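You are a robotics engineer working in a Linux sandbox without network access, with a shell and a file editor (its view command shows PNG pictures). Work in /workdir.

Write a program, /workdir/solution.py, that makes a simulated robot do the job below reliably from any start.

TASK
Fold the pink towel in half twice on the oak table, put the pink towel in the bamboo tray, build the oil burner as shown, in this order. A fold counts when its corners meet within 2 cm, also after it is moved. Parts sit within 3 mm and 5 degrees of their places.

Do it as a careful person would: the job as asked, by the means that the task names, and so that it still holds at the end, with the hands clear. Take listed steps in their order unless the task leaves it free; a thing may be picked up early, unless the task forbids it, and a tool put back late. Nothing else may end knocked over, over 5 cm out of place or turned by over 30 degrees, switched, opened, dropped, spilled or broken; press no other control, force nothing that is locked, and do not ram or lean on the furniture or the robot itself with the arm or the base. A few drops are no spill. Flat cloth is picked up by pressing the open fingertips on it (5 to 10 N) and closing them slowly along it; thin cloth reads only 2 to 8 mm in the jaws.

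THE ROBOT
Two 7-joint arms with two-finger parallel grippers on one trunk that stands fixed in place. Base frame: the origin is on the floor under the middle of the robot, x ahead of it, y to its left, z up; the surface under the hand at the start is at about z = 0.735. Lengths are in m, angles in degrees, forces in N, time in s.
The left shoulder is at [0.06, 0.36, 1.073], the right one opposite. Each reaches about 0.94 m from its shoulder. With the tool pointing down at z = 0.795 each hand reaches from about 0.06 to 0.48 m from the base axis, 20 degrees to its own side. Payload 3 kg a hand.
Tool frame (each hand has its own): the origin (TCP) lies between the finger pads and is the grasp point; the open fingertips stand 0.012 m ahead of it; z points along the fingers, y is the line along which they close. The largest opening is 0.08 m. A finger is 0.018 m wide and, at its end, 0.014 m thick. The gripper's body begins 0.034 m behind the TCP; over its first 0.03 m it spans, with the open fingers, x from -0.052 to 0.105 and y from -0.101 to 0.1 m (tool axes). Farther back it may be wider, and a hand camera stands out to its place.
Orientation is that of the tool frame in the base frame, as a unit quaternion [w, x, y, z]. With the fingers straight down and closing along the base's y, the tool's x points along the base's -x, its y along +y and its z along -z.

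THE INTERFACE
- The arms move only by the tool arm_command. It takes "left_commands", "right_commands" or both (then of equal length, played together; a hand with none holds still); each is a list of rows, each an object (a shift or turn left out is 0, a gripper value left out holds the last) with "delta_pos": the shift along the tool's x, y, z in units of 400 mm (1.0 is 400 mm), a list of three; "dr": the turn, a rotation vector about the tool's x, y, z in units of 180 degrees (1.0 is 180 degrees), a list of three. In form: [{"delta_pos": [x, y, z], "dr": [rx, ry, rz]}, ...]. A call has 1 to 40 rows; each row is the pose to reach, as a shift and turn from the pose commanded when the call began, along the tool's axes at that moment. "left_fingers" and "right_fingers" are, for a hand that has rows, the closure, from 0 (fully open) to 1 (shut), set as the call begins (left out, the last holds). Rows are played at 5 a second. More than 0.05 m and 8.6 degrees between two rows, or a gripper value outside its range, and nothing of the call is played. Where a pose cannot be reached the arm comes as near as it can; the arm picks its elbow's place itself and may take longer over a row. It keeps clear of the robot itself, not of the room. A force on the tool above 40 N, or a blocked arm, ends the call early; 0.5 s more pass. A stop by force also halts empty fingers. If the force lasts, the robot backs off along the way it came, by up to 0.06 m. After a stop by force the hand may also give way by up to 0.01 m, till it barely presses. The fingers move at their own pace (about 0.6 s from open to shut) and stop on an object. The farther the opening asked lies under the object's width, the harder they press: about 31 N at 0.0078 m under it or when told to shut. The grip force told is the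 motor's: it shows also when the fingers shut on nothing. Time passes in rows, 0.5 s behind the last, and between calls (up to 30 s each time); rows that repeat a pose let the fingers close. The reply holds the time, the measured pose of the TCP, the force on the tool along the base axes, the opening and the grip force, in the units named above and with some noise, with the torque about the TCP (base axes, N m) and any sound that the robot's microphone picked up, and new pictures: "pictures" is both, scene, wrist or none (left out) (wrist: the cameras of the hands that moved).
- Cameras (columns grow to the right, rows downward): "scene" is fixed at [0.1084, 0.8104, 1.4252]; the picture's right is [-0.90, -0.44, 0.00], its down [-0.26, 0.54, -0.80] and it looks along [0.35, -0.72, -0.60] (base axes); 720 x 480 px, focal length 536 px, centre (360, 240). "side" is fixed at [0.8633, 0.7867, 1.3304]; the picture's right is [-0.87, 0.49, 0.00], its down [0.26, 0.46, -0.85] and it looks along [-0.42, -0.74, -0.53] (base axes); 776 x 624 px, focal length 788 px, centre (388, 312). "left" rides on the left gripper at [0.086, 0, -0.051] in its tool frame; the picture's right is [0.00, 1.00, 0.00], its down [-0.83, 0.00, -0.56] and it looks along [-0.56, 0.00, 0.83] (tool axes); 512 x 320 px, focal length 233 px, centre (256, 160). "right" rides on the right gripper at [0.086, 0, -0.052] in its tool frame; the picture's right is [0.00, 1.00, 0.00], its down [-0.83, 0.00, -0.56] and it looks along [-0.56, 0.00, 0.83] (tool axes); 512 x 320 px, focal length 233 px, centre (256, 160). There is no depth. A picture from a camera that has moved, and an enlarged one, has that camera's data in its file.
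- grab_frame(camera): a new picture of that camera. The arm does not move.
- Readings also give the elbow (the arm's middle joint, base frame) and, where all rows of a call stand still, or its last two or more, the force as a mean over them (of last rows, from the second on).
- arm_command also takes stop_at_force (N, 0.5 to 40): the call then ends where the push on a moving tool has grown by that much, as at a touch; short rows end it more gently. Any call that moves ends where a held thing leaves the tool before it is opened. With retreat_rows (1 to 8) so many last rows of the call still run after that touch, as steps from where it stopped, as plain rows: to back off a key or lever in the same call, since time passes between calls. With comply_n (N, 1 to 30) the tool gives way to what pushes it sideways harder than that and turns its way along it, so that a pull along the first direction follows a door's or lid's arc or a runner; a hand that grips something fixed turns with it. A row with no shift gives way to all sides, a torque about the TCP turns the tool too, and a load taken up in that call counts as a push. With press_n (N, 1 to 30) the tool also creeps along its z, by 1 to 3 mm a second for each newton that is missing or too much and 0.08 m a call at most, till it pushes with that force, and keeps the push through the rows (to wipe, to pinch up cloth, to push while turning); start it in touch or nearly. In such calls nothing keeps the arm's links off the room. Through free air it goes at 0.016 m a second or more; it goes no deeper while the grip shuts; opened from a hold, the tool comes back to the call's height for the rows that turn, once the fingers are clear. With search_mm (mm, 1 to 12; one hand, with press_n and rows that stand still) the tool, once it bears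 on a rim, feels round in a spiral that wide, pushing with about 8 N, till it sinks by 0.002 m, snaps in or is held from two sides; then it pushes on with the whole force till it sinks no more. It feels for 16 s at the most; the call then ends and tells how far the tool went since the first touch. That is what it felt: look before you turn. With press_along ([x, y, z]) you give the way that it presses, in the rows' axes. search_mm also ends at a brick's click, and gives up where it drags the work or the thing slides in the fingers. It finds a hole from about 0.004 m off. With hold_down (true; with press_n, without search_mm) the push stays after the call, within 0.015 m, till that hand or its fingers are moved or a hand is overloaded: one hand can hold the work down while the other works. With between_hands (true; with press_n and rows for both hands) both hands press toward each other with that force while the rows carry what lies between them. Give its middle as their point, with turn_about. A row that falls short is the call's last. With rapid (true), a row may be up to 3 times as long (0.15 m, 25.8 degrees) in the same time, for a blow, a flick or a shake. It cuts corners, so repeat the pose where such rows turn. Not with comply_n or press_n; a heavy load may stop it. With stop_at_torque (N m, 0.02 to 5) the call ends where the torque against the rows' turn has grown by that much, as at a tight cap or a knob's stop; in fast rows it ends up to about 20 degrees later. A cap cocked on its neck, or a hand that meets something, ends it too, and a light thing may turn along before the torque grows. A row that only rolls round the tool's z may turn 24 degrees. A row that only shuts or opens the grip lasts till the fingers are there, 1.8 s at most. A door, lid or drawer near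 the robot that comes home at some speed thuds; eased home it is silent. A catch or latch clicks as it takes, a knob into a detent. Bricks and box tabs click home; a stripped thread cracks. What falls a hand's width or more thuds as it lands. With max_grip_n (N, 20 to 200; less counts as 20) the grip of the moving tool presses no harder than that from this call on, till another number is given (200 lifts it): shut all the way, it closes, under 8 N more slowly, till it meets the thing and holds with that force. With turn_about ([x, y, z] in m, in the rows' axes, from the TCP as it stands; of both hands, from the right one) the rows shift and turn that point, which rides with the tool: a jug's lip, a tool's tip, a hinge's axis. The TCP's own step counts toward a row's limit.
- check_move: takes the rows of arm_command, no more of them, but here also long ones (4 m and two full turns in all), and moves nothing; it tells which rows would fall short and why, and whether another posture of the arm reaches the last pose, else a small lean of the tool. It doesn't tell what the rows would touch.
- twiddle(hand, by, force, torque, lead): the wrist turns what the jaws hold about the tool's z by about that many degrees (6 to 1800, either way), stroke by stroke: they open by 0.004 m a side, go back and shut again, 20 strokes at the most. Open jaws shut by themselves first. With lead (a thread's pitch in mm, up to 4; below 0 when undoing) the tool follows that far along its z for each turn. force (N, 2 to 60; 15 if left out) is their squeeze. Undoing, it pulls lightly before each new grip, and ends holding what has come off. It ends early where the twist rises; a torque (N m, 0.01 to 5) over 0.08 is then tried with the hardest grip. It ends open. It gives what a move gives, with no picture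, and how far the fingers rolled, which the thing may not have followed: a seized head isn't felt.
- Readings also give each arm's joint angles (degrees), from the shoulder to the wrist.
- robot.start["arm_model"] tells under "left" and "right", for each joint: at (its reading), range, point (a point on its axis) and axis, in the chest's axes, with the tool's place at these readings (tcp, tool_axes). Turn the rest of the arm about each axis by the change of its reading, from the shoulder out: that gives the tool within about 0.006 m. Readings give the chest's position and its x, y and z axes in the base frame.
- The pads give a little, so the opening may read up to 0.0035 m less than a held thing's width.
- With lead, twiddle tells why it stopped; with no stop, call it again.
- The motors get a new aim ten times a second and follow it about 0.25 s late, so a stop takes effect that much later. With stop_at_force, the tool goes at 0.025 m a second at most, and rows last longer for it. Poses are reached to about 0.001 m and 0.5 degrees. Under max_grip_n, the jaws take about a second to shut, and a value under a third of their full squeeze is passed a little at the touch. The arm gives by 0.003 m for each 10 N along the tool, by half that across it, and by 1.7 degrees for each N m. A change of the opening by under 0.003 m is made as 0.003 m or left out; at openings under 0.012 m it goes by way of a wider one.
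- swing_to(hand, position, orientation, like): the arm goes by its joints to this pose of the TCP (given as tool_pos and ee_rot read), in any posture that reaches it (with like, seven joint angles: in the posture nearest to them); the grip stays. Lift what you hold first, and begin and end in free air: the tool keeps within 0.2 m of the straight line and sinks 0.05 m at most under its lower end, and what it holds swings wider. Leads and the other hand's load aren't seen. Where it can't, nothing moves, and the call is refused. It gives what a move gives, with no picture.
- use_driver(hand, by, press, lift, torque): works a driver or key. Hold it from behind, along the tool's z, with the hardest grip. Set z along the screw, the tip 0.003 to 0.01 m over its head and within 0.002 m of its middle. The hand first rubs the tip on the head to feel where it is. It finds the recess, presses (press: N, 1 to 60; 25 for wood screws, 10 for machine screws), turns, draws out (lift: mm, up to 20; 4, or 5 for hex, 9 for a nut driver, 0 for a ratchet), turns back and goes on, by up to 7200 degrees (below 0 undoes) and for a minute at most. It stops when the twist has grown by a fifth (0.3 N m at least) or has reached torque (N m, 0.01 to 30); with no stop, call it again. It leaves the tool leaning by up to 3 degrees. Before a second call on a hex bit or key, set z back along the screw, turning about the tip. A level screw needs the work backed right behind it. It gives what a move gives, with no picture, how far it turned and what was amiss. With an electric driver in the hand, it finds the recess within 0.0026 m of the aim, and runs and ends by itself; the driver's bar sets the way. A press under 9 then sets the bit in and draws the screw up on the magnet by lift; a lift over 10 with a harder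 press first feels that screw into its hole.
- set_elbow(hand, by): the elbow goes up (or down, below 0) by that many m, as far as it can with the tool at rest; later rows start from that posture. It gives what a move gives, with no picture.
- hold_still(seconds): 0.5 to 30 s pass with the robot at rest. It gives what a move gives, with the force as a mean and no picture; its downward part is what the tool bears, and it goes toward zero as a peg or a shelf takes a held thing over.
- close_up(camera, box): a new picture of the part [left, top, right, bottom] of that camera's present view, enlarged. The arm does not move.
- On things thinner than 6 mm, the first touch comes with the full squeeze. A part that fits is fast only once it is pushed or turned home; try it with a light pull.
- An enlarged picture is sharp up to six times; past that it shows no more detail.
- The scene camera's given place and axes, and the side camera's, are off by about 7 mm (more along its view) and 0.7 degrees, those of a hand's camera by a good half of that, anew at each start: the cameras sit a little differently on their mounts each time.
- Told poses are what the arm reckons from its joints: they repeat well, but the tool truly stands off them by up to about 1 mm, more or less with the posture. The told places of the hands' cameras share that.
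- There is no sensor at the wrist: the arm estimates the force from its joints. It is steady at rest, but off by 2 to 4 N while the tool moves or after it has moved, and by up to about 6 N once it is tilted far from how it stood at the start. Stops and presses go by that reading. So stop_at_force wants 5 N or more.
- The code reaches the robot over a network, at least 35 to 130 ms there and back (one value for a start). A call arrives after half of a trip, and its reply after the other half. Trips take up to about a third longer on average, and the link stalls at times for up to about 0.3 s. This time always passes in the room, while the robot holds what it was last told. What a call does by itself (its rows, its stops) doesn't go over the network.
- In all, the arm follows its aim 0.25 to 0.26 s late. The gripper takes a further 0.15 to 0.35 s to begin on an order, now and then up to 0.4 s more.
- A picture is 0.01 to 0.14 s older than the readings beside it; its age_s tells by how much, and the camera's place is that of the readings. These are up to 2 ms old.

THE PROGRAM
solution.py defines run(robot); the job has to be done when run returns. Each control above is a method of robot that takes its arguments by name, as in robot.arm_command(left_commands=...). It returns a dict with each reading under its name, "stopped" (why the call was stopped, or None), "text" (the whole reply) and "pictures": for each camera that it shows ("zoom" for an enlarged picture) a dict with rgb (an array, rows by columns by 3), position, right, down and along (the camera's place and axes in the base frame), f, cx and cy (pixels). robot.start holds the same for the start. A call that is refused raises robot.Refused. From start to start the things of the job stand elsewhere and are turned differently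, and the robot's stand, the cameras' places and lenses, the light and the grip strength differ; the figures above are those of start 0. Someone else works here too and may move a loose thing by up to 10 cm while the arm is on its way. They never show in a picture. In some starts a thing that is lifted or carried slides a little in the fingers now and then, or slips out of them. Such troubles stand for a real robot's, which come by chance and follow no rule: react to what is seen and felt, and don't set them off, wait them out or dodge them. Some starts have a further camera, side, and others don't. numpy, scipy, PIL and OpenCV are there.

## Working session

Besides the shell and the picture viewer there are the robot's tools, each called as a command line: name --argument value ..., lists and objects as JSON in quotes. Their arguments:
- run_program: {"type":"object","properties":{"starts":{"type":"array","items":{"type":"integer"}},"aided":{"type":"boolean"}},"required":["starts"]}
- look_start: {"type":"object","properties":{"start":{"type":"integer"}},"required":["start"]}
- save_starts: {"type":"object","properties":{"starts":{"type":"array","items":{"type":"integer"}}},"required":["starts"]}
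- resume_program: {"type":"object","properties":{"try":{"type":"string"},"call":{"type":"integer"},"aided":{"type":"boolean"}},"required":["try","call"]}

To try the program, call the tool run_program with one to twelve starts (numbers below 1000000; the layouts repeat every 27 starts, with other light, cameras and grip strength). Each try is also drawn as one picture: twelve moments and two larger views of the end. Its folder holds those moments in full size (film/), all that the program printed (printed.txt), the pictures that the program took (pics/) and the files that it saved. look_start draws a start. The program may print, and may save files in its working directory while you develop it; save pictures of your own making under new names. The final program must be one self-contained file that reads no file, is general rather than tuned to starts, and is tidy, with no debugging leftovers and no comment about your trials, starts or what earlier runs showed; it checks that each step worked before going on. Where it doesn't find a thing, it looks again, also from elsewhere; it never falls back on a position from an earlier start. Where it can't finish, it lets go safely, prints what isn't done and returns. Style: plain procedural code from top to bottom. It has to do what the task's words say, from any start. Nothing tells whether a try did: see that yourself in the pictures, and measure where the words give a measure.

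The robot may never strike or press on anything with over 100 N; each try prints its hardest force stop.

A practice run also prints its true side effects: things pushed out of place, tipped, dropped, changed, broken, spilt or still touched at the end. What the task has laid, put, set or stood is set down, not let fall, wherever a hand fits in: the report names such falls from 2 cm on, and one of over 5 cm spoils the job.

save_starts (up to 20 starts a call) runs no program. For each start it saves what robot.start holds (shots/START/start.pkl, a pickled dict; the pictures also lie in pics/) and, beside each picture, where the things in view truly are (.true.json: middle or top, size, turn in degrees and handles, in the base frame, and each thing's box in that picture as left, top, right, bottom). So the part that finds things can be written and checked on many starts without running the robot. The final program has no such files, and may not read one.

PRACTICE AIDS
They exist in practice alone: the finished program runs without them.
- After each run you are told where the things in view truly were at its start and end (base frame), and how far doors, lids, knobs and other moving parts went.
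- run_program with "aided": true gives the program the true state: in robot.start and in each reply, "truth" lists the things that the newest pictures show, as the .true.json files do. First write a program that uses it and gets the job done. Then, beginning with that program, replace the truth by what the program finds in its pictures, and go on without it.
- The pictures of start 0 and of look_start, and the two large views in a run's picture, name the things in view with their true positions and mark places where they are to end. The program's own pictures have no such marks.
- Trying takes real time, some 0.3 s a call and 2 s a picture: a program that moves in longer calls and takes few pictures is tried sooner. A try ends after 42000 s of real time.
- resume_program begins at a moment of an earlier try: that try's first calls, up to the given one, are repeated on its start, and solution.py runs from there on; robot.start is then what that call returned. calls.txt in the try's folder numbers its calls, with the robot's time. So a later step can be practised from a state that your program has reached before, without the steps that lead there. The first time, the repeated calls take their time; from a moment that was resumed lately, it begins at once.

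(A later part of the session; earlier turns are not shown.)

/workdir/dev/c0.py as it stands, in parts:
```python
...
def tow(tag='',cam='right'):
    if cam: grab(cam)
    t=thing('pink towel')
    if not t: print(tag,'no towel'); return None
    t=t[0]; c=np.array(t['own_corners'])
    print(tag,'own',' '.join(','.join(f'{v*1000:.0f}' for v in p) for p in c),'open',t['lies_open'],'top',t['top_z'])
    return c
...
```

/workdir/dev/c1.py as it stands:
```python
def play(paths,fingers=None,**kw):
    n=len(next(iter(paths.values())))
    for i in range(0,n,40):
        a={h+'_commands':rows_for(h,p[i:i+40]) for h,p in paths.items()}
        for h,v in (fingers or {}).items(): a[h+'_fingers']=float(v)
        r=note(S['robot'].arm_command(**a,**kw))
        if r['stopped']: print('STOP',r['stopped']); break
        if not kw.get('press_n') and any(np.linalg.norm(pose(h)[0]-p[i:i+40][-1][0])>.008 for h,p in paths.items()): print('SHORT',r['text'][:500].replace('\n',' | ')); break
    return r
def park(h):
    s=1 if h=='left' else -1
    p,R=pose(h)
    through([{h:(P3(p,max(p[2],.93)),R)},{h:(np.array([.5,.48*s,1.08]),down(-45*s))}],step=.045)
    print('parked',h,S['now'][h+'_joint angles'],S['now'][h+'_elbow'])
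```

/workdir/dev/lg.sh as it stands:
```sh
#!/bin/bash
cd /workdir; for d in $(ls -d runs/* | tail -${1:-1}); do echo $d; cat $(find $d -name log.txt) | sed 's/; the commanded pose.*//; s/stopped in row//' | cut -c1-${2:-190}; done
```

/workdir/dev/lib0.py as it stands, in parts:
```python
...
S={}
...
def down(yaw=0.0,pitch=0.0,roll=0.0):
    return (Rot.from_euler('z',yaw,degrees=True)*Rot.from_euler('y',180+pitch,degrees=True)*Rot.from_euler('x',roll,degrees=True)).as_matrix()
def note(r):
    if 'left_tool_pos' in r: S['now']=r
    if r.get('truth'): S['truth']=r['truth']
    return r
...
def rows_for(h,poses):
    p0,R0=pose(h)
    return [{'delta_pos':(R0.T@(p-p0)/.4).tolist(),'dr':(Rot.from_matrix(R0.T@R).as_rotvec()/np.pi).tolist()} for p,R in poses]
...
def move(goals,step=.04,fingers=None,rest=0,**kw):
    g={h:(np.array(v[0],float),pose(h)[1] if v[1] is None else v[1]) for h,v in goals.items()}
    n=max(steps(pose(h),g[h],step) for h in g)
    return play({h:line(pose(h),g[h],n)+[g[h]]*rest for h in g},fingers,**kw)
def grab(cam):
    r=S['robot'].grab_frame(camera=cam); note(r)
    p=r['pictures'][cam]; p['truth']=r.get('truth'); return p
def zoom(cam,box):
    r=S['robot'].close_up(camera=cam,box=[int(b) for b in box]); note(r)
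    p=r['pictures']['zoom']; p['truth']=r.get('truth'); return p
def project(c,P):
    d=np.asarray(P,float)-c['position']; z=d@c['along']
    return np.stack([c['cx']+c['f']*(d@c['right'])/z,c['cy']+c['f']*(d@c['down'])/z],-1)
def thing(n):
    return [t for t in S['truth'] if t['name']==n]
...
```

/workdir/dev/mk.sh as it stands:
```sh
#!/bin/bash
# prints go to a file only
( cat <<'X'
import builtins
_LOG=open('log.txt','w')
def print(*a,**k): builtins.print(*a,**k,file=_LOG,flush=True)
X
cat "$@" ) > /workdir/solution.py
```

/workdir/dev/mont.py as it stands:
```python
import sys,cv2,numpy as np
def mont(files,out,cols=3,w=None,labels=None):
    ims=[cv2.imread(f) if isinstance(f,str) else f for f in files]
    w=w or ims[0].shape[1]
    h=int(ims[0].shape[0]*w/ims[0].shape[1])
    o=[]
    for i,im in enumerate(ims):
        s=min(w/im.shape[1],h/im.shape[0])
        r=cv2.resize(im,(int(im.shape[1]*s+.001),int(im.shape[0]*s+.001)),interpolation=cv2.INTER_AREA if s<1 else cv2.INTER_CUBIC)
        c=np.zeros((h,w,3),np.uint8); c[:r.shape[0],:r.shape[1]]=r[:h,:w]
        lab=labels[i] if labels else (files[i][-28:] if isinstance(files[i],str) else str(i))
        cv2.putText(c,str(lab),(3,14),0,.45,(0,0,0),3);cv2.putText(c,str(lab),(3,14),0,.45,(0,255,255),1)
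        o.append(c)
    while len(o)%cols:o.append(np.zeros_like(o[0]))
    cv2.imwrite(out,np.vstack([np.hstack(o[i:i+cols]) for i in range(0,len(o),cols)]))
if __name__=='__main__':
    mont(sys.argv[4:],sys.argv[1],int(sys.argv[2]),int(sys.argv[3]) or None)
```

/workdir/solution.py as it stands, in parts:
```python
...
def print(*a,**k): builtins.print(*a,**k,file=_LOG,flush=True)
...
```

View /workdir/tmp/a.png

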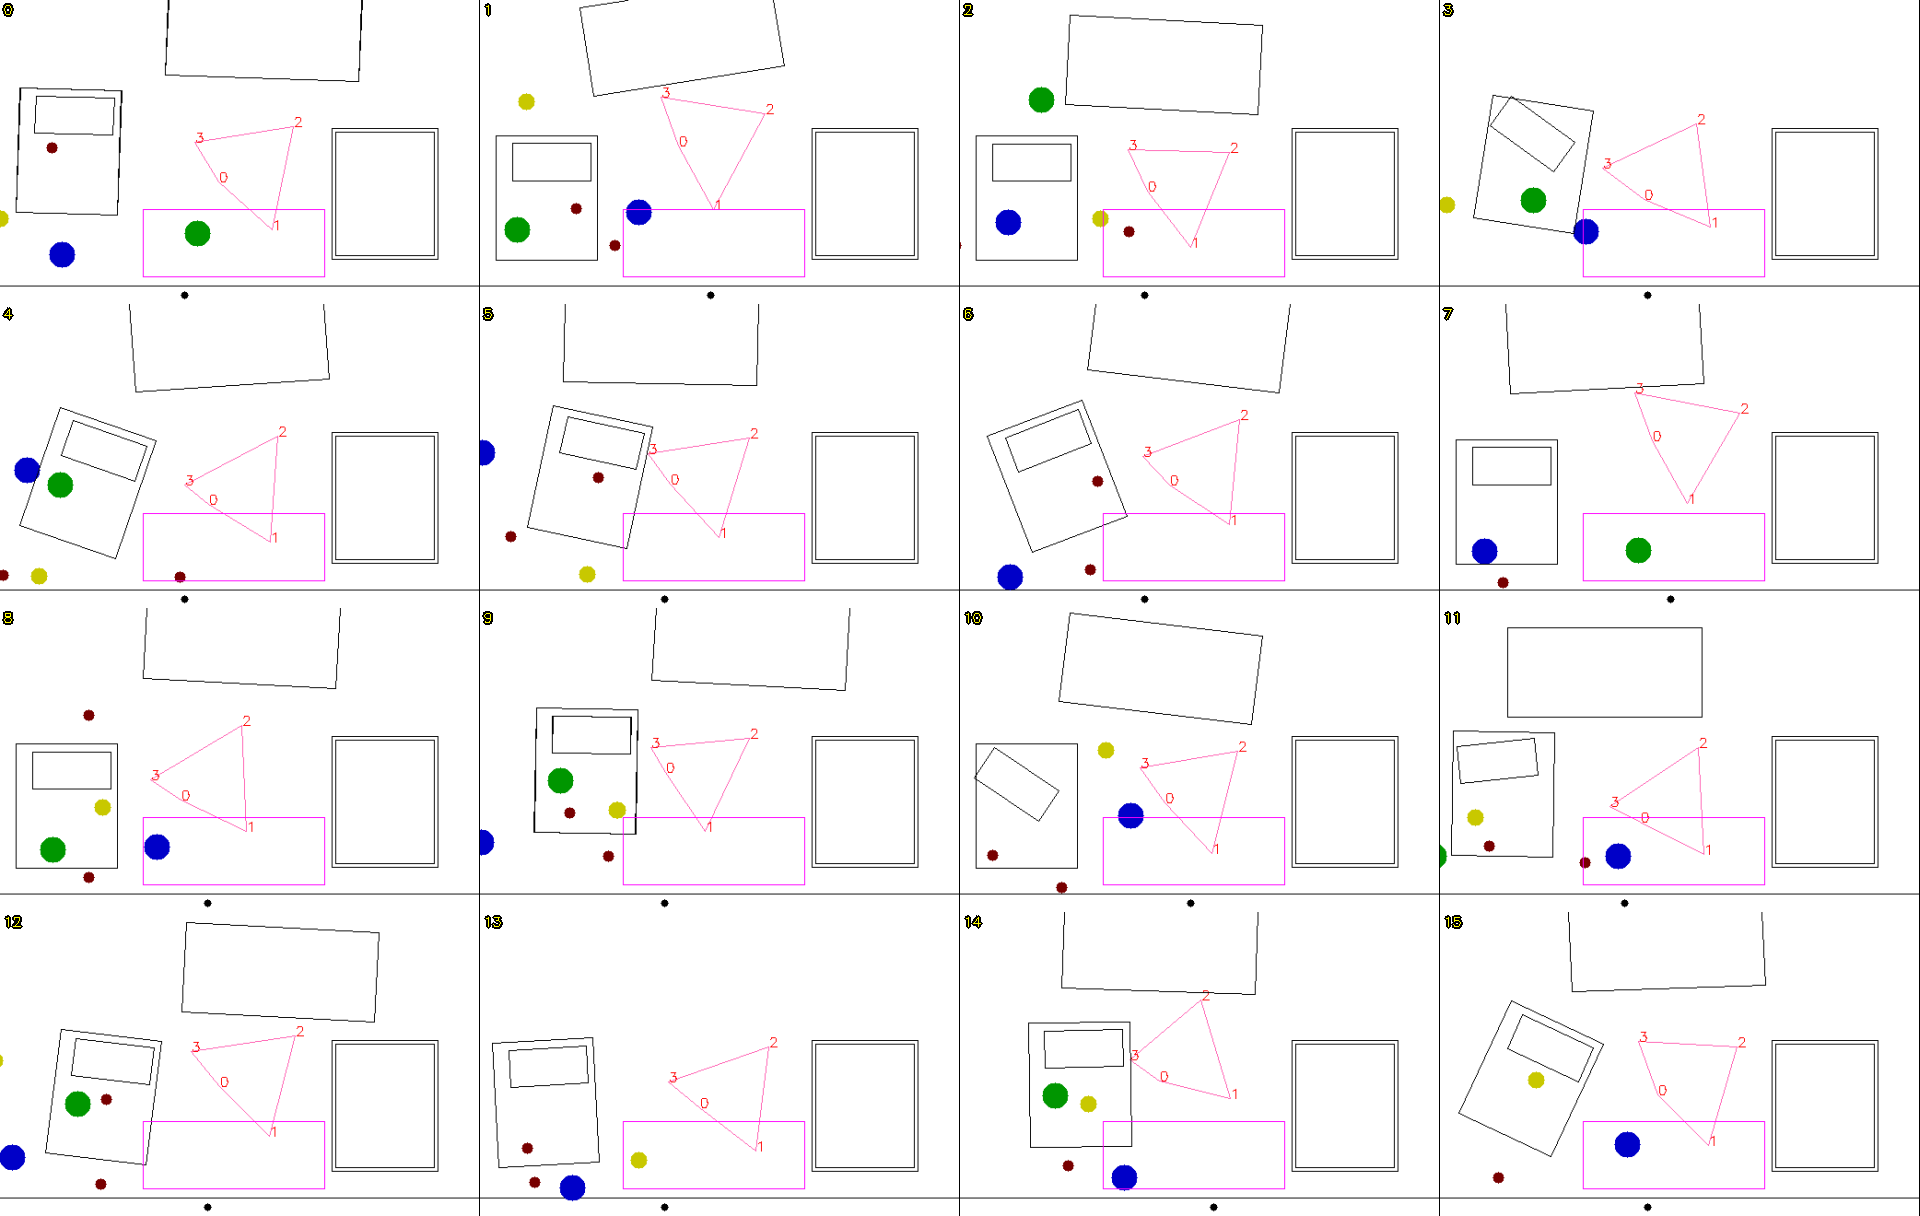

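resume_program --try "012_start21" --call 43 --aided true

```text
start 21: the program ran to its end; ended at 99 s after 21 calls; force stops 0; side effects: none; picture: runs/013_start21/film.png
truly, at the start (base frame, m): pink towel middle [0.523, -0.049, 0.754], its own corners [[0.513, 0.021, 0.738], [0.406, -0.089, 0.738], [0.625, -0.142, 0.74], [0.582, 0.078, 0.739]], 34% lying open; oak table top [0.635, -0.09, 0.735], turned -90.0 degrees; bamboo tray top [0.495, -0.435, 0.74], turned -90.0 degrees; burner base middle [0.563, 0.245, 0.746], turned -90.0 degrees; unlit tealight middle [0.548, 0.437, 0.743], turned -107.0 degrees; burner chimney middle [0.463, 0.31, 0.773], turned -90.0 degrees; oil dish middle [0.424, 0.449, 0.745], turned 74.0 degrees; geranium oil bottle middle [0.332, 0.094, 0.765], turned 130.0 degrees; geranium oil bottle middle [0.674, 0.238, 0.765], turned -30.0 degrees; burner parts tray middle [0.485, 0.255, 0.739], turned -90.0 degrees; oil burner leaflet middle [0.813, -0.058, 0.868], turned -75.0 degrees; bamboo tray middle [0.495, -0.435, 0.745], turned -90.0 degrees; succulent middle [0.958, 0.45, 0.824], turned -90.0 degrees
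truly, at the end (base frame, m): pink towel middle [0.473, -0.021, 0.744], its own corners [[0.595, 0.113, 0.738], [0.498, -0.015, 0.748], [0.496, -0.099, 0.752], [0.305, 0.079, 0.742]], 53% lying open; oak table top [0.635, -0.09, 0.735], turned -90.0 degrees; burner base middle [0.563, 0.245, 0.746], turned -90.0 degrees; unlit tealight middle [0.548, 0.437, 0.743], turned -107.0 degrees; burner chimney middle [0.463, 0.31, 0.773], turned -90.0 degrees; oil dish middle [0.424, 0.449, 0.745], turned 74.0 degrees; geranium oil bottle middle [0.399, 0.117, 0.748], turned -43.0 degrees; geranium oil bottle middle [0.674, 0.238, 0.765], turned -30.0 degrees; burner parts tray middle [0.485, 0.255, 0.739], turned -90.0 degrees; oil burner leaflet middle [0.813, -0.058, 0.868], turned -75.0 degrees
```

```bash
cd /workdir; dev/lg.sh 1 400; cat runs/013_start21/calls.txt | head -70 | tr '\n' ';'
```

```text
runs/013_start21
fold1 own 595,113,738 639,-278,738 345,-308,741 305,79,742 open 0.99 top 0.744
[8.7, -27.9, 15.5, 120.6, 5.5, 82.2, 16.3] [0.4339, 0.1611, 1.2476]
parked left [3.4, -17.0, -17.6, 134.7, -6.0, 61.9, -55.8] [0.044, 0.3859, 1.398]
[80] pinched 534,-257,750 gap=7.6 g=9.0
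held own 595,113,738 628,-276,738 354,-309,740 305,79,742 open 0.96 top 0.749
top own 595,113,738 506,-103,822 497,-141,751 305,79,742 open 0.61 top 0.9
down own 595,113,738 499,-19,748 496,-103,755 305,79,742 open 0.54 top 0.777
open own 595,113,738 498,-15,748 496,-99,752 305,79,742 open 0.53 top 0.777
SHORT t: 97.7 | left_tool_pos: [0.499, 0.4806, 1.0811] | left_ee_rot: [-0.003, 0.383, 0.924, 0.002] | left_contact_force: [0.5, -1.2, -0.4] | left_moment: [-0.07, 0.2, -0.22] | left_finger_gap: 0.0796 | left_grip_force: 0.0 | left_joint angles: [3.4, -17.1, -17.4, 134.8, -6.2, 61.8, -55.4] | left_elbow: [0.044, 0.3859, 1.398] | right_tool_pos: [0.4952, 0.095, 0.7785] | right_ee_rot: [-0.001, -0.05
swept own 595,113,738 498,-15,748 496,-99,752 305,79,742 open 0.53 top 0.777
fold2 own 595,113,738 498,-15,748 496,-99,752 305,79,742 open 0.53 top 0.777
1 0.1 s grab_frame;2 2.7 s arm_command;3 5.4 s arm_command;4 7.2 s arm_command;5 9.1 s arm_command;6 10.3 s arm_command;7 15.8 s arm_command;8 18.6 s arm_command;9 20.3 s arm_command;10 24.4 s arm_command;11 25.6 s arm_command;12 26.7 s arm_command;13 29.6 s arm_command;14 29.7 s grab_frame;15 32.6 s arm_command;16 35.0 s arm_command;17 36.3 s arm_command;18 39.5 s arm_command;19 41.0 s arm_command;20 43.0 s arm_command;21 44.3 s arm_command;22 45.7 s arm_command;23 45.7 s grab_frame;24 48.2 s arm_command;25 52.1 s arm_command;26 53.6 s arm_command;27 54.8 s arm_command;28 54.8 s close_up;29 54.9 s close_up;30 55.8 s arm_command;31 57.3 s arm_command;32 58.2 s arm_command;33 59.3 s arm_command;34 59.4 s close_up;35 59.4 s close_up;36 63.8 s arm_command;37 66.5 s arm_command;38 68.0 s arm_command;39 68.1 s close_up;40 68.1 s close_up;41 69.4 s arm_command;42 72.5 s arm_command;43 72.5 s grab_frame;44 72.7 s grab_frame;45 75.3 s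 arm_command;46 78.4 s arm_command;47 79.9 s arm_command;48 81.0 s arm_command;49 81.1 s close_up;50 82.0 s arm_command;51 83.0 s arm_command;52 84.4 s arm_command;53 90.0 s arm_command;54 90.0 s close_up;55 92.8 s arm_command;56 92.8 s close_up;57 95.5 s arm_command;58 95.6 s close_up;59 96.8 s arm_command;60 96.8 s close_up;61 97.7 s arm_command;62 97.8 s close_up;63 99.3 s arm_command;64 99.4 s grab_frame;
```

View /workdir/runs/013_start21/film.png

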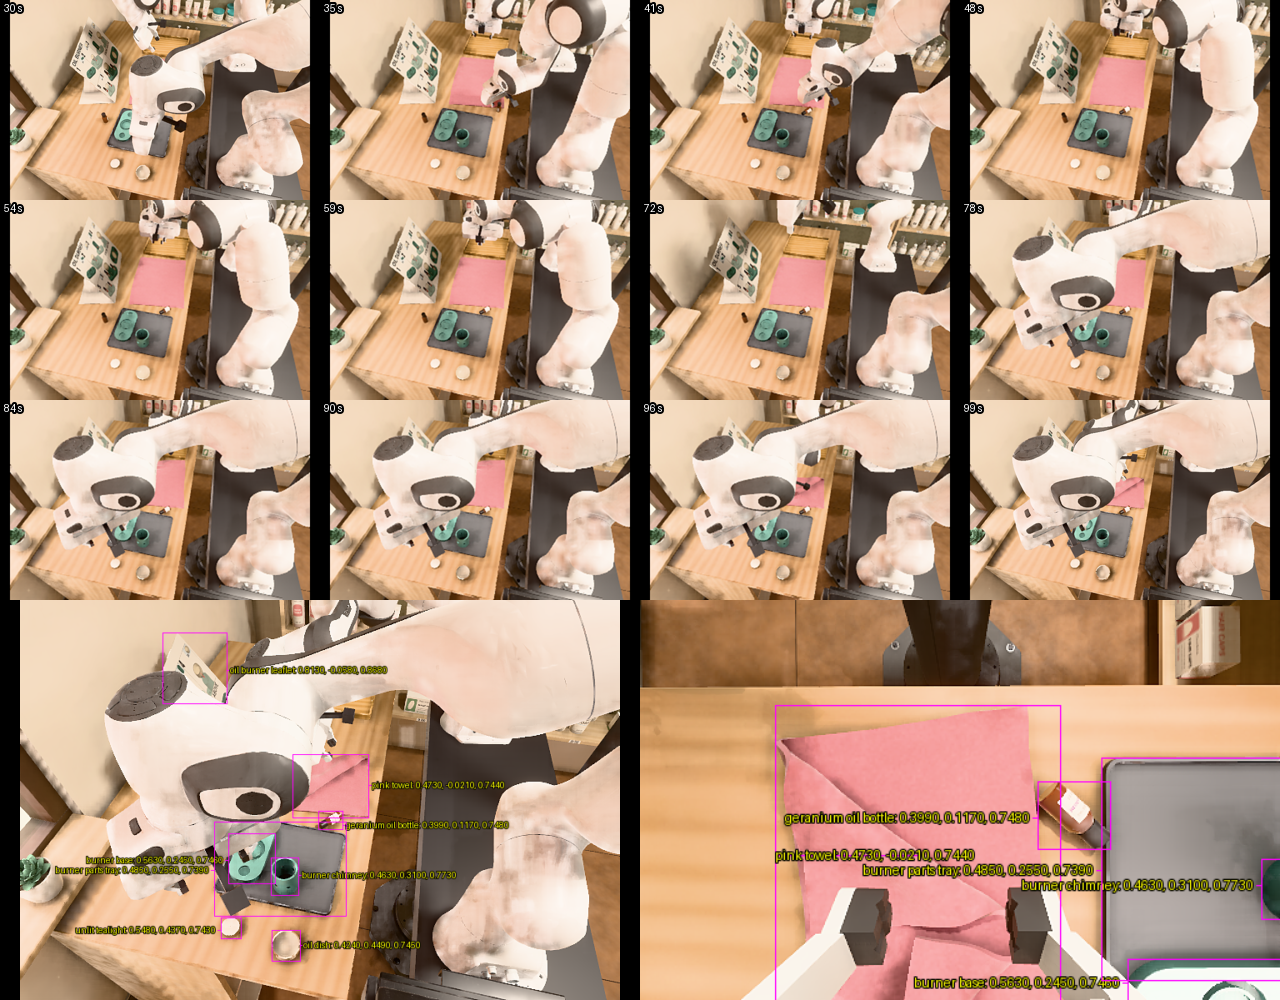

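```bash
cd /workdir; cat runs/013_start21/printed.txt | tail -5; sed -i "s/r\['text'\]\[:500\].replace('\\\\n',' | ')/[l for l in r['text'].split('\\\\n') if not l.startswith(('left_','right_','chest','t:'))]/" dev/c1.py; grep SHORT dev/c1.py
cat > dev/e12.py <<'X'
def rest(r): return [l for l in r['text'].split('\n') if not l.startswith(('left_','right_','chest','t:'))]
def run(robot):
    S['robot']=robot; note(robot.start)
    park('left')
    for p in [(.5,-.2,.9),(.5,0,.85),(.5,.1,.85),(.5,.2,.85),(.35,.2,.85),(.3,.1,.85),(.3,-.1,.85),(.27,-.2,.85),(.27,-.3,.85)]:
        r=move({'right':(p,down(0))}); print(p,r['right_tool_pos'],r['right_joint angles'],r['right_elbow'],rest(r))
    for p in [(.5,.3,.85),(.2,0,.85),(.8,0,.85)]:
        r=robot.check_move(right_commands=rows_for('right',[(np.array(p),down(0))])); print(p,r)
    r=robot.set_elbow(hand='right',by=.3); note(r); print(r['right_joint angles'],r['right_elbow'],rest(r),r['t'])
    r=robot.set_elbow(hand='left',by=.3); note(r); print(r['left_joint angles'],r['left_elbow'],rest(r),r['t'])
    r=robot.set_elbow(hand='right',by=-.05); note(r); print(r['right_joint angles'],r['right_elbow'],rest(r),r['t'])
X
dev/mk.sh dev/lib0.py dev/c0.py dev/c1.py dev/e12.py
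```

```text
        if not kw.get('press_n') and any(np.linalg.norm(pose(h)[0]-p[i:i+40][-1][0])>.008 for h,p in paths.items()): print('SHORT',[l for l in r['text'].split('\n') if not l.startswith(('left_','right_','chest','t:'))]); break
```

run_program --starts '[21]' --aided true

```text
start 21: the program ran to its end; ended at 21 s after 16 calls; force stops 0; side effects: none; picture: runs/014_start21/film.png
truly, at the start (base frame, m): pink towel middle [0.523, -0.049, 0.754], its own corners [[0.513, 0.021, 0.738], [0.406, -0.089, 0.738], [0.625, -0.142, 0.74], [0.582, 0.078, 0.739]], 34% lying open; oak table top [0.635, -0.09, 0.735], turned -90.0 degrees; bamboo tray top [0.495, -0.435, 0.74], turned -90.0 degrees; burner base middle [0.563, 0.245, 0.746], turned -90.0 degrees; unlit tealight middle [0.548, 0.437, 0.743], turned -107.0 degrees; burner chimney middle [0.463, 0.31, 0.773], turned -90.0 degrees; oil dish middle [0.424, 0.449, 0.745], turned 74.0 degrees; geranium oil bottle middle [0.332, 0.094, 0.765], turned 130.0 degrees; geranium oil bottle middle [0.674, 0.238, 0.765], turned -30.0 degrees; burner parts tray middle [0.485, 0.255, 0.739], turned -90.0 degrees; oil burner leaflet middle [0.813, -0.058, 0.868], turned -75.0 degrees; bamboo tray middle [0.495, -0.435, 0.745], turned -90.0 degrees; succulent middle [0.958, 0.45, 0.824], turned -90.0 degrees
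truly, at the end (base frame, m): pink towel middle [0.523, -0.049, 0.754], its own corners [[0.513, 0.021, 0.738], [0.406, -0.089, 0.738], [0.625, -0.142, 0.74], [0.582, 0.078, 0.739]], 34% lying open; burner base middle [0.563, 0.245, 0.746], turned -90.0 degrees; unlit tealight middle [0.548, 0.437, 0.743], turned -107.0 degrees; burner chimney middle [0.463, 0.31, 0.773], turned -90.0 degrees; oil dish middle [0.424, 0.449, 0.745], turned 74.0 degrees; geranium oil bottle middle [0.332, 0.094, 0.765], turned 130.0 degrees; geranium oil bottle middle [0.674, 0.238, 0.765], turned -30.0 degrees; bamboo tray middle [0.495, -0.435, 0.745], turned -90.0 degrees; burner parts tray middle [0.485, 0.255, 0.739], turned -90.0 degrees
```

```bash
cd /workdir; dev/lg.sh 1 900
```

```text
runs/014_start21
parked left [-3.6, -16.3, -11.1, 134.7, -3.2, 61.4, -57.8] [0.048, 0.3749, 1.3989]
(0.5, -0.2, 0.9) [0.4994, -0.2002, 0.9008] [15.7, 3.2, 4.2, 143.6, -0.4, 33.1, 20.2] [0.155, -0.3271, 1.384] ["right joints allow a turn about the tool's z of: [100.0, -230.0]"]
(0.5, 0, 0.85) [0.5007, -0.0, 0.8491] [29.9, 23.6, 9.2, 123.1, -6.8, 33.9, 44.0] [0.2279, -0.2479, 1.3299] ["right joints allow a turn about the tool's z of: [120.0, -290.0]"]
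(0.5, 0.1, 0.85) [0.4994, 0.0999, 0.8506] [36.8, 32.4, 10.0, 107.7, -7.8, 40.6, 51.2] [0.2419, -0.206, 1.296] ["right joints allow a turn about the tool's z of: [100.0, -290.0]"]
(0.5, 0.2, 0.85) [0.5, 0.2001, 0.8505] [44.0, 44.2, 9.8, 86.7, -8.9, 49.7, 56.8] [0.2508, -0.1561, 1.2432] ["right joints allow a turn about the tool's z of: [90.0, -290.0]"]
(0.35, 0.2, 0.85) [0.3506, 0.1992, 0.8498] [51.4, 31.8, 11.6, 109.3, -9.6, 39.7, 68.8] [0.1938, -0.1659, 1.2989] ["right joints allow a turn about the tool's z of: [90.0, -310.0]"]
(0.3, 0.1, 0.85) [0.3014, 0.1003, 0.8502] [48.6, 17.4, 13.0, 133.5, -7.8, 29.7, 67.9] [0.159, -0.219, 1.3499] ["right joints allow a turn about the tool's z of: [60.0, -310.0]"]
(0.3, -0.1, 0.85) [0.2997, -0.1004, 0.8504] [37.7, -3.7, 10.1, 164.6, 2.2, 19.1, 45.7] [0.0989, -0.3109, 1.3939] ["right joints allow a turn about the tool's z of: [70.0, -260.0]"]
(0.27, -0.2, 0.85) [0.2704, -0.1998, 0.8508] [-17.4, -43.8, 79.6, 173.8, 73.3, 45.3, -8.6] [-0.114, -0.22, 1.311] ["right joints allow a turn about the tool's z of: [130.0, -200.0]"]
SHORT ['right hand out of reach, approached as far as the arm can: row 1 (row 1: joint 4 at its end (1 is at the shoulder); short by 0.02 m and 0.0 degrees)', "right joints allow a turn about the tool's z of: [130.0, -190.0]"]
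(0.27, -0.3, 0.85) [0.2721, -0.2132, 0.8507] [-21.9, -79.4, 91.4, 173.7, 89.9, 79.4, -15.4] [-0.198, -0.1681, 1.1291] ['right hand out of reach, approached as far as the arm can: row 1 (row 1: joint 4 at its end (1 is at the shoulder); short by 0.02 m and 0.0 degrees)', "right joints allow a turn about the tool's z of: [130.0, -190.0]"]
(0.5, 0.3, 0.85) {'stopped': None, 'text': 'every row is in reach', 'every row is in reach': '', 'truth': [{'name': 'pink towel', 'centre': [0.523, -0.049, 0.754], 'corners': [[0.406, -0.089, 0.738], [0.601, -0.174, 0.749], [0.605, 0.035, 0.738], [0.494, 0.075, 0.742]], 'top_z': 0.798, 'own_corners': [[0.513, 0.021, 0.738], [0.406, -0.089, 0.738], [0.625, -0.142, 0.74], [0.582, 0.078, 0.739]], 'lies_open': 0.34}, {'name': 'oak table', 'top': [0.635, -0.09, 0.735], 'size': [1.2, 0.68], 'yaw': -90.0}, {'name': 'bamboo tray', 'top': [0.495, -0.435, 0.74], 'size': [0.214, 0.268], 'yaw': -90.0}, {'name': 'burner base', 'centre': [0.563, 0.245, 0.746], 'size': [0.17, 0.08, 0.014], 'yaw': -90.0, 'tilt': 0, 'foot_top_z': [0.739, 0.753]}, {'name': 'unlit tealight', 'centre': [0.548, 0.437, 0.743], 'size': [0.038, 0.038, 0.016], 'yaw': -107.0, 'tilt': 0, 'foot_top_z': [0.735, 0.751]}, {'name': 'bu
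(0.2, 0, 0.85) {'stopped': None, 'text': 'every row is in reach', 'every row is in reach': '', 'truth': [{'name': 'pink towel', 'centre': [0.523, -0.049, 0.754], 'corners': [[0.406, -0.089, 0.738], [0.601, -0.174, 0.749], [0.605, 0.035, 0.738], [0.494, 0.075, 0.742]], 'top_z': 0.798, 'own_corners': [[0.513, 0.021, 0.738], [0.406, -0.089, 0.738], [0.625, -0.142, 0.74], [0.582, 0.078, 0.739]], 'lies_open': 0.34}, {'name': 'oak table', 'top': [0.635, -0.09, 0.735], 'size': [1.2, 0.68], 'yaw': -90.0}, {'name': 'bamboo tray', 'top': [0.495, -0.435, 0.74], 'size': [0.214, 0.268], 'yaw': -90.0}, {'name': 'burner base', 'centre': [0.563, 0.245, 0.746], 'size': [0.17, 0.08, 0.014], 'yaw': -90.0, 'tilt': 0, 'foot_top_z': [0.739, 0.753]}, {'name': 'unlit tealight', 'centre': [0.548, 0.437, 0.743], 'size': [0.038, 0.038, 0.016], 'yaw': -107.0, 'tilt': 0, 'foot_top_z': [0.735, 0.751]}, {'name': 'burn
(0.8, 0, 0.85) {'stopped': None, 'text': 'right hand would fall short: row 1 (row 1: the arm is stretched; short by 0.018 m and 0.0 degrees; no clear posture reaches the last pose from here; it does with the tool turned by [21.0, -21.0, 0.0] degrees about the base axes)', 'right hand would fall short': 'row 1 (row 1: the arm is stretched; short by 0.018 m and 0.0 degrees; no clear posture reaches the last pose from here; it does with the tool turned by [21.0, -21.0, 0.0] degrees about the base axes)', 'truth': [{'name': 'pink towel', 'centre': [0.523, -0.049, 0.754], 'corners': [[0.406, -0.089, 0.738], [0.601, -0.174, 0.749], [0.605, 0.035, 0.738], [0.494, 0.075, 0.742]], 'top_z': 0.798, 'own_corners': [[0.513, 0.021, 0.738], [0.406, -0.089, 0.738], [0.625, -0.142, 0.74], [0.582, 0.078, 0.739]], 'lies_open': 0.34}, {'name': 'oak table', 'top': [0.635, -0.09, 0.735], 'size': [1.2, 0.68],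 
[-21.9, -72.0, 89.3, 173.8, 87.1, 72.3, -15.3] [-0.1879, -0.171, 1.1719] ['right hand out of reach, approached as far as the arm can: row 1'] 19.4
[-3.6, -16.2, -11.0, 134.7, -3.3, 61.4, -57.4] [0.048, 0.3749, 1.3989] ['left hand out of reach, approached as far as the arm can: row 1'] 20.2
[-21.8, -78.8, 91.3, 173.7, 89.8, 78.8, -15.4] [-0.197, -0.1681, 1.1329] [] 21.2
```

```bash
cd /workdir; cat > dev/e13.py <<'X'
def run(robot):
    S['robot']=robot; note(robot.start)
    t=thing('pink towel')[0]; c=np.array(t['centre'])
    park('left')
    move({'right':((c[0]+.05,c[1],1.0),down(0,34))},rest=2)
    p=grab('right'); c=tow('c',None); uv=project(p,c); u,v=uv.mean(0)
    z=zoom('right',[u-160,v-100,u+160,v+100]); im=z['rgb'][:,:,::-1].copy()
    for i,q in enumerate(project(z,c)): cv2.circle(im,(int(q[0]),int(q[1])),4,(255,0,0),1); cv2.putText(im,str(i),(int(q[0])+5,int(q[1])),0,.5,(255,0,0))
    cv2.imwrite('marked.png',im)
X
dev/mk.sh dev/lib0.py dev/c0.py dev/c1.py dev/e13.py
```

```text
(no output)
```

run_program --starts '[0,2,5,8,11,17]' --aided true

```text
start 0: the program ran to its end; ended at 5 s after 4 calls; force stops 0; side effects: none; picture: runs/015_start0/film.png
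truly, at the start (base frame, m): pink towel middle [0.484, -0.147, 0.753], its own corners [[0.47, -0.075, 0.738], [0.367, -0.191, 0.738], [0.59, -0.236, 0.739], [0.556, -0.022, 0.741]], 35% lying open; oak table top [0.585, -0.09, 0.735], turned -90.0 degrees; bamboo tray top [0.445, -0.435, 0.74], turned -90.0 degrees; burner base middle [0.614, 0.238, 0.746], turned -92.0 degrees; unlit tealight middle [0.39, 0.401, 0.743], turned -6.0 degrees; burner chimney middle [0.358, -0.028, 0.769], turned 52.0 degrees; oil dish middle [0.312, 0.264, 0.745], turned 124.0 degrees; geranium oil bottle middle [0.543, 0.287, 0.769], turned 17.0 degrees; geranium oil bottle middle [0.442, 0.479, 0.765], turned 49.0 degrees; oil burner leaflet middle [0.792, -0.172, 0.868], turned -92.0 degrees; burner parts tray middle [0.536, 0.251, 0.739], turned -92.0 degrees; bamboo tray middle [0.445, -0.435, 0.745], turned -90.0 degrees; succulent middle [0.908, 0.45, 0.824], turned -90.0 degrees
truly, at the end (base frame, m): pink towel middle [0.484, -0.147, 0.753], its own corners [[0.47, -0.075, 0.738], [0.367, -0.191, 0.738], [0.59, -0.236, 0.739], [0.556, -0.022, 0.741]], 35% lying open; oak table top [0.585, -0.09, 0.735], turned -90.0 degrees; bamboo tray top [0.445, -0.435, 0.74], turned -90.0 degrees; burner base middle [0.614, 0.238, 0.746], turned -92.0 degrees; unlit tealight middle [0.39, 0.401, 0.743], turned -6.0 degrees; burner chimney middle [0.358, -0.028, 0.769], turned 52.0 degrees; oil dish middle [0.312, 0.264, 0.745], turned 124.0 degrees; geranium oil bottle middle [0.543, 0.287, 0.769], turned 17.0 degrees; geranium oil bottle middle [0.442, 0.479, 0.765], turned 49.0 degrees; oil burner leaflet middle [0.792, -0.172, 0.868], turned -92.0 degrees; bamboo tray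 middle [0.445, -0.435, 0.745], turned -90.0 degrees; burner parts tray middle [0.536, 0.251, 0.739], turned -92.0 degrees

start 2: the program ran to its end; ended at 4 s after 4 calls; force stops 0; side effects: none; picture: runs/015_start2/film.png
truly, at the start (base frame, m): pink towel middle [0.55, -0.074, 0.754], its own corners [[0.551, -0.006, 0.738], [0.428, -0.101, 0.738], [0.634, -0.185, 0.74], [0.641, 0.035, 0.741]], 34% lying open; oak table top [0.685, -0.09, 0.735], turned -90.0 degrees; bamboo tray top [0.545, -0.435, 0.74], turned -90.0 degrees; burner base middle [0.613, 0.245, 0.746], turned -90.0 degrees; unlit tealight middle [0.49, 0.094, 0.743], turned -142.0 degrees; burner chimney middle [0.748, 0.223, 0.769], turned -14.0 degrees; oil dish middle [0.482, 0.295, 0.749], turned 95.0 degrees; geranium oil bottle middle [0.432, 0.41, 0.765], turned -139.0 degrees; geranium oil bottle middle [0.462, 0.034, 0.765], turned 160.0 degrees; burner parts tray middle [0.535, 0.255, 0.739], turned -90.0 degrees; bamboo tray middle [0.545, -0.435, 0.745], turned -90.0 degrees; oil burner leaflet middle [0.824, -0.043, 0.868], turned -93.0 degrees
truly, at the end (base frame, m): pink towel middle [0.55, -0.074, 0.754], its own corners [[0.551, -0.006, 0.738], [0.428, -0.101, 0.738], [0.634, -0.185, 0.74], [0.641, 0.035, 0.741]], 34% lying open; oak table top [0.685, -0.09, 0.735], turned -90.0 degrees; bamboo tray top [0.545, -0.435, 0.74], turned -90.0 degrees; burner base middle [0.613, 0.245, 0.746], turned -90.0 degrees; unlit tealight middle [0.49, 0.094, 0.743], turned -142.0 degrees; burner chimney middle [0.748, 0.223, 0.769], turned -14.0 degrees; oil dish middle [0.482, 0.295, 0.749], turned 95.0 degrees; geranium oil bottle middle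 [0.432, 0.41, 0.765], turned -139.0 degrees; geranium oil bottle middle [0.462, 0.034, 0.765], turned 160.0 degrees; oil burner leaflet middle [0.824, -0.043, 0.868], turned -93.0 degrees; burner parts tray middle [0.535, 0.255, 0.739], turned -90.0 degrees; bamboo tray middle [0.545, -0.435, 0.745], turned -90.0 degrees

start 5: the program ran to its end; ended at 4 s after 4 calls; force stops 0; side effects: none; picture: runs/015_start5/film.png
truly, at the start (base frame, m): pink towel middle [0.576, -0.082, 0.755], its own corners [[0.574, -0.012, 0.738], [0.458, -0.119, 0.738], [0.675, -0.184, 0.74], [0.64, 0.035, 0.738]], 32% lying open; oak table top [0.685, -0.09, 0.735], turned -90.0 degrees; bamboo tray top [0.545, -0.435, 0.74], turned -90.0 degrees; burner base middle [0.663, 0.135, 0.746], turned -102.0 degrees; unlit tealight middle [0.378, 0.168, 0.743], turned -67.0 degrees; burner chimney middle [0.425, 0.45, 0.769], turned -5.0 degrees; oil dish middle [0.643, 0.396, 0.745], turned 69.0 degrees; geranium oil bottle middle [0.588, 0.144, 0.769], turned 2.0 degrees; geranium oil bottle middle [0.46, 0.334, 0.765], turned -103.0 degrees; burner parts tray middle [0.589, 0.161, 0.739], turned -102.0 degrees; bamboo tray middle [0.545, -0.435, 0.745], turned -90.0 degrees; oil burner leaflet middle [0.888, 0.007, 0.868], turned -91.0 degrees
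truly, at the end (base frame, m): pink towel middle [0.576, -0.082, 0.755], its own corners [[0.574, -0.012, 0.738], [0.458, -0.119, 0.738], [0.675, -0.184, 0.74], [0.64, 0.035, 0.738]], 32% lying open; oak table top [0.685, -0.09, 0.735], turned -90.0 degrees; bamboo tray top [0.545, -0.435, 0.74], turned -90.0 degrees; burner base middle [0.663, 0.135, 0.746], turned -102.0 degrees; unlit tealight middle [0.378, 0.168, 0.743], turned -67.0 degrees; oil dish middle [0.643, 0.396, 0.745], turned 69.0 degrees; geranium oil bottle middle [0.588, 0.144, 0.769], turned 2.0 degrees; geranium oil bottle middle [0.46, 0.334, 0.765], turned -103.0 degrees; till cash key middle [0.259, 0.637, 1.074], slid to -0.0 (shut 0.0, open 0.002); oil burner leaflet middle [0.888, 0.007, 0.868], turned -91.0 degrees; till void key middle [0.259, 0.706, 1.096], slid to -0.0 (shut 0.0, open 0.002); burner parts tray middle [0.589, 0.161, 0.739], turned -102.0 degrees; till cash drawer middle [0.14, 0.685, 0.956], slid to 0.0 (shut 0.0, open 0.3); bamboo tray middle [0.545, -0.435, 0.745], turned -90.0 degrees
truly, parts that move: till cash key slides from 0 (shut) to 2 (open) mm: -0 at the start, -0 to -0 on the way, -0 at the end; till void key slides from 0 (shut) to 2 (open) mm: -0 at the start, -0 to -0 on the way, -0 at the end; till cash drawer slides from 0 (shut) to 300 (open) mm: 0 at the start, 0 to 0 on the way, 0 at the end

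start 8: the program ran to its end; ended at 4 s after 4 calls; force stops 0; side effects: none; picture: runs/015_start8/film.png
truly, at the start (base frame, m): pink towel middle [0.531, -0.011, 0.754], its own corners [[0.498, 0.057, 0.738], [0.431, -0.084, 0.738], [0.66, -0.074, 0.739], [0.541, 0.123, 0.738]], 33% lying open; oak table top [0.635, -0.04, 0.735], turned -90.0 degrees; bamboo tray top [0.495, -0.385, 0.74], turned -90.0 degrees; burner base middle [0.563, 0.295, 0.746], turned -90.0 degrees; unlit tealight middle [0.483, 0.228, 0.747], turned -147.0 degrees; burner chimney middle [0.391, 0.335, 0.773], turned -169.0 degrees; oil dish middle [0.396, 0.109, 0.745], turned 22.0 degrees; geranium oil bottle middle [0.681, 0.257, 0.765], turned 138.0 degrees; geranium oil bottle middle [0.33, 0.258, 0.765], turned 41.0 degrees; burner parts tray middle [0.485, 0.305, 0.739], turned -90.0 degrees; oil burner leaflet middle [0.848, -0.075, 0.868], turned -93.0 degrees; bamboo tray middle [0.495, -0.385, 0.745], turned -90.0 degrees
truly, at the end (base frame, m): pink towel middle [0.531, -0.011, 0.754], its own corners [[0.498, 0.057, 0.738], [0.431, -0.084, 0.738], [0.66, -0.074, 0.739], [0.541, 0.123, 0.738]], 33% lying open; oak table top [0.635, -0.04, 0.735], turned -90.0 degrees; bamboo tray top [0.495, -0.385, 0.74], turned -90.0 degrees; burner base middle [0.563, 0.295, 0.746], turned -90.0 degrees; unlit tealight middle [0.483, 0.228, 0.747], turned -147.0 degrees; burner chimney middle [0.391, 0.335, 0.773], turned -169.0 degrees; oil dish middle [0.396, 0.109, 0.745], turned 22.0 degrees; geranium oil bottle middle [0.681, 0.257, 0.765], turned 138.0 degrees; geranium oil bottle middle [0.33, 0.258, 0.765], turned 41.0 degrees; oil burner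 leaflet middle [0.848, -0.075, 0.868], turned -93.0 degrees; burner parts tray middle [0.485, 0.305, 0.739], turned -90.0 degrees

start 11: the program ran to its end; ended at 5 s after 4 calls; force stops 0; side effects: none; picture: runs/015_start11/film.png
truly, at the start (base frame, m): pink towel middle [0.479, -0.098, 0.754], its own corners [[0.451, -0.036, 0.738], [0.38, -0.173, 0.738], [0.612, -0.16, 0.74], [0.484, 0.032, 0.738]], 33% lying open; oak table top [0.635, -0.09, 0.735], turned -90.0 degrees; bamboo tray top [0.495, -0.435, 0.74], turned -90.0 degrees; burner base middle [0.583, 0.275, 0.746], turned 96.0 degrees; unlit tealight middle [0.46, 0.323, 0.747], turned -176.0 degrees; burner chimney middle [0.376, 0.414, 0.769], turned 147.0 degrees; oil dish middle [0.376, 0.013, 0.745], turned 127.0 degrees; geranium oil bottle middle [0.399, 0.293, 0.769], turned -108.0 degrees; geranium oil bottle middle [0.362, 0.085, 0.765], turned 163.0 degrees; burner parts tray middle [0.511, 0.263, 0.739], turned -91.0 degrees; oil burner leaflet middle [0.775, 0.042, 0.868], turned -90.0 degrees
truly, at the end (base frame, m): pink towel middle [0.479, -0.098, 0.754], its own corners [[0.451, -0.036, 0.738], [0.38, -0.173, 0.738], [0.612, -0.16, 0.74], [0.484, 0.032, 0.738]], 33% lying open; oak table top [0.635, -0.09, 0.735], turned -90.0 degrees; bamboo tray top [0.495, -0.435, 0.74], turned -90.0 degrees; burner base middle [0.583, 0.275, 0.746], turned 96.0 degrees; unlit tealight middle [0.46, 0.323, 0.747], turned -176.0 degrees; burner chimney middle [0.376, 0.414, 0.769], turned 147.0 degrees; oil dish middle [0.376, 0.013, 0.745], turned 127.0 degrees; geranium oil bottle middle [0.399, 0.293, 0.769], turned -108.0 degrees; geranium oil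 bottle middle [0.362, 0.085, 0.765], turned 163.0 degrees; oil burner leaflet middle [0.775, 0.042, 0.868], turned -90.0 degrees; till cash key middle [0.209, 0.637, 1.074], slid to -0.0 (shut 0.0, open 0.002); burner parts tray middle [0.511, 0.263, 0.739], turned -91.0 degrees; bamboo tray middle [0.495, -0.435, 0.745], turned -90.0 degrees
truly, parts that move: till cash key slides from 0 (shut) to 2 (open) mm: -0 at the start, -0 to -0 on the way, -0 at the end

start 17: the program ran to its end; ended at 5 s after 4 calls; force stops 0; side effects: none; picture: runs/015_start17/film.png
truly, at the start (base frame, m): pink towel middle [0.54, -0.087, 0.754], its own corners [[0.5, -0.027, 0.738], [0.451, -0.173, 0.738], [0.673, -0.125, 0.739], [0.537, 0.053, 0.739]], 34% lying open; oak table top [0.685, -0.09, 0.735], turned -90.0 degrees; bamboo tray top [0.545, -0.435, 0.74], turned -90.0 degrees; burner base middle [0.613, 0.245, 0.746], turned -90.0 degrees; unlit tealight middle [0.519, 0.124, 0.743], turned -59.0 degrees; burner chimney middle [0.448, 0.308, 0.773], turned 38.0 degrees; oil dish middle [0.456, 0.449, 0.745], turned -140.0 degrees; geranium oil bottle middle [0.506, 0.231, 0.769], turned -164.0 degrees; geranium oil bottle middle [0.4, 0.044, 0.765], turned 172.0 degrees; burner parts tray middle [0.535, 0.255, 0.739], turned -90.0 degrees; bamboo tray middle [0.545, -0.435, 0.745], turned -90.0 degrees; oil burner leaflet middle [0.853, -0.162, 0.868], turned -98.0 degrees
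truly, at the end (base frame, m): pink towel middle [0.54, -0.087, 0.754], its own corners [[0.5, -0.027, 0.738], [0.451, -0.173, 0.738], [0.673, -0.125, 0.739], [0.537, 0.053, 0.739]], 34% lying open; oak table top [0.685, -0.09, 0.735], turned -90.0 degrees; bamboo tray top [0.545, -0.435, 0.74], turned -90.0 degrees; burner base middle [0.613, 0.245, 0.746], turned -90.0 degrees; unlit tealight middle [0.519, 0.124, 0.743], turned -59.0 degrees; burner chimney middle [0.448, 0.308, 0.773], turned 38.0 degrees; oil dish middle [0.456, 0.449, 0.745], turned -140.0 degrees; geranium oil bottle middle [0.506, 0.231, 0.769], turned -164.0 degrees; geranium oil bottle middle [0.4, 0.044, 0.765], turned 172.0 degrees; till cash key middle [0.259, 0.637, 1.074], slid to -0.0 (shut 0.0, open 0.002); oil burner leaflet middle [0.853, -0.162, 0.868], turned -98.0 degrees; till void key middle [0.259, 0.706, 1.096], slid to -0.0 (shut 0.0, open 0.002); burner parts tray middle [0.535, 0.255, 0.739], turned -90.0 degrees; till five key middle [0.139, 0.683, 1.088], slid to -0.0 (shut 0.0, open 0.002); till one key middle [0.115, 0.66, 1.081], slid to -0.0 (shut 0.0, open 0.002); till cash drawer middle [0.14, 0.685, 0.956], slid to 0.0 (shut 0.0, open 0.3)
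truly, parts that move: till cash key slides from 0 (shut) to 2 (open) mm: -0 at the start, -0 to -0 on the way, -0 at the end; till void key slides from 0 (shut) to 2 (open) mm: -0 at the start, -0 to -0 on the way, -0 at the end; till five key slides from 0 (shut) to 2 (open) mm: -0 at the start, -0 to -0 on the way, -0 at the end; till one key slides from 0 (shut) to 2 (open) mm: -0 at the start, -0 to -0 on the way, -0 at the end; till cash drawer slides from 0 (shut) to 300 (open) mm: 0 at the start, 0 to 0 on the way, 0 at the end
```

```bash
cd /workdir; python3 dev/mont.py tmp/a.png 3 640 $(find runs/015* -name marked.png | sort)
```

```text
(no output)
```

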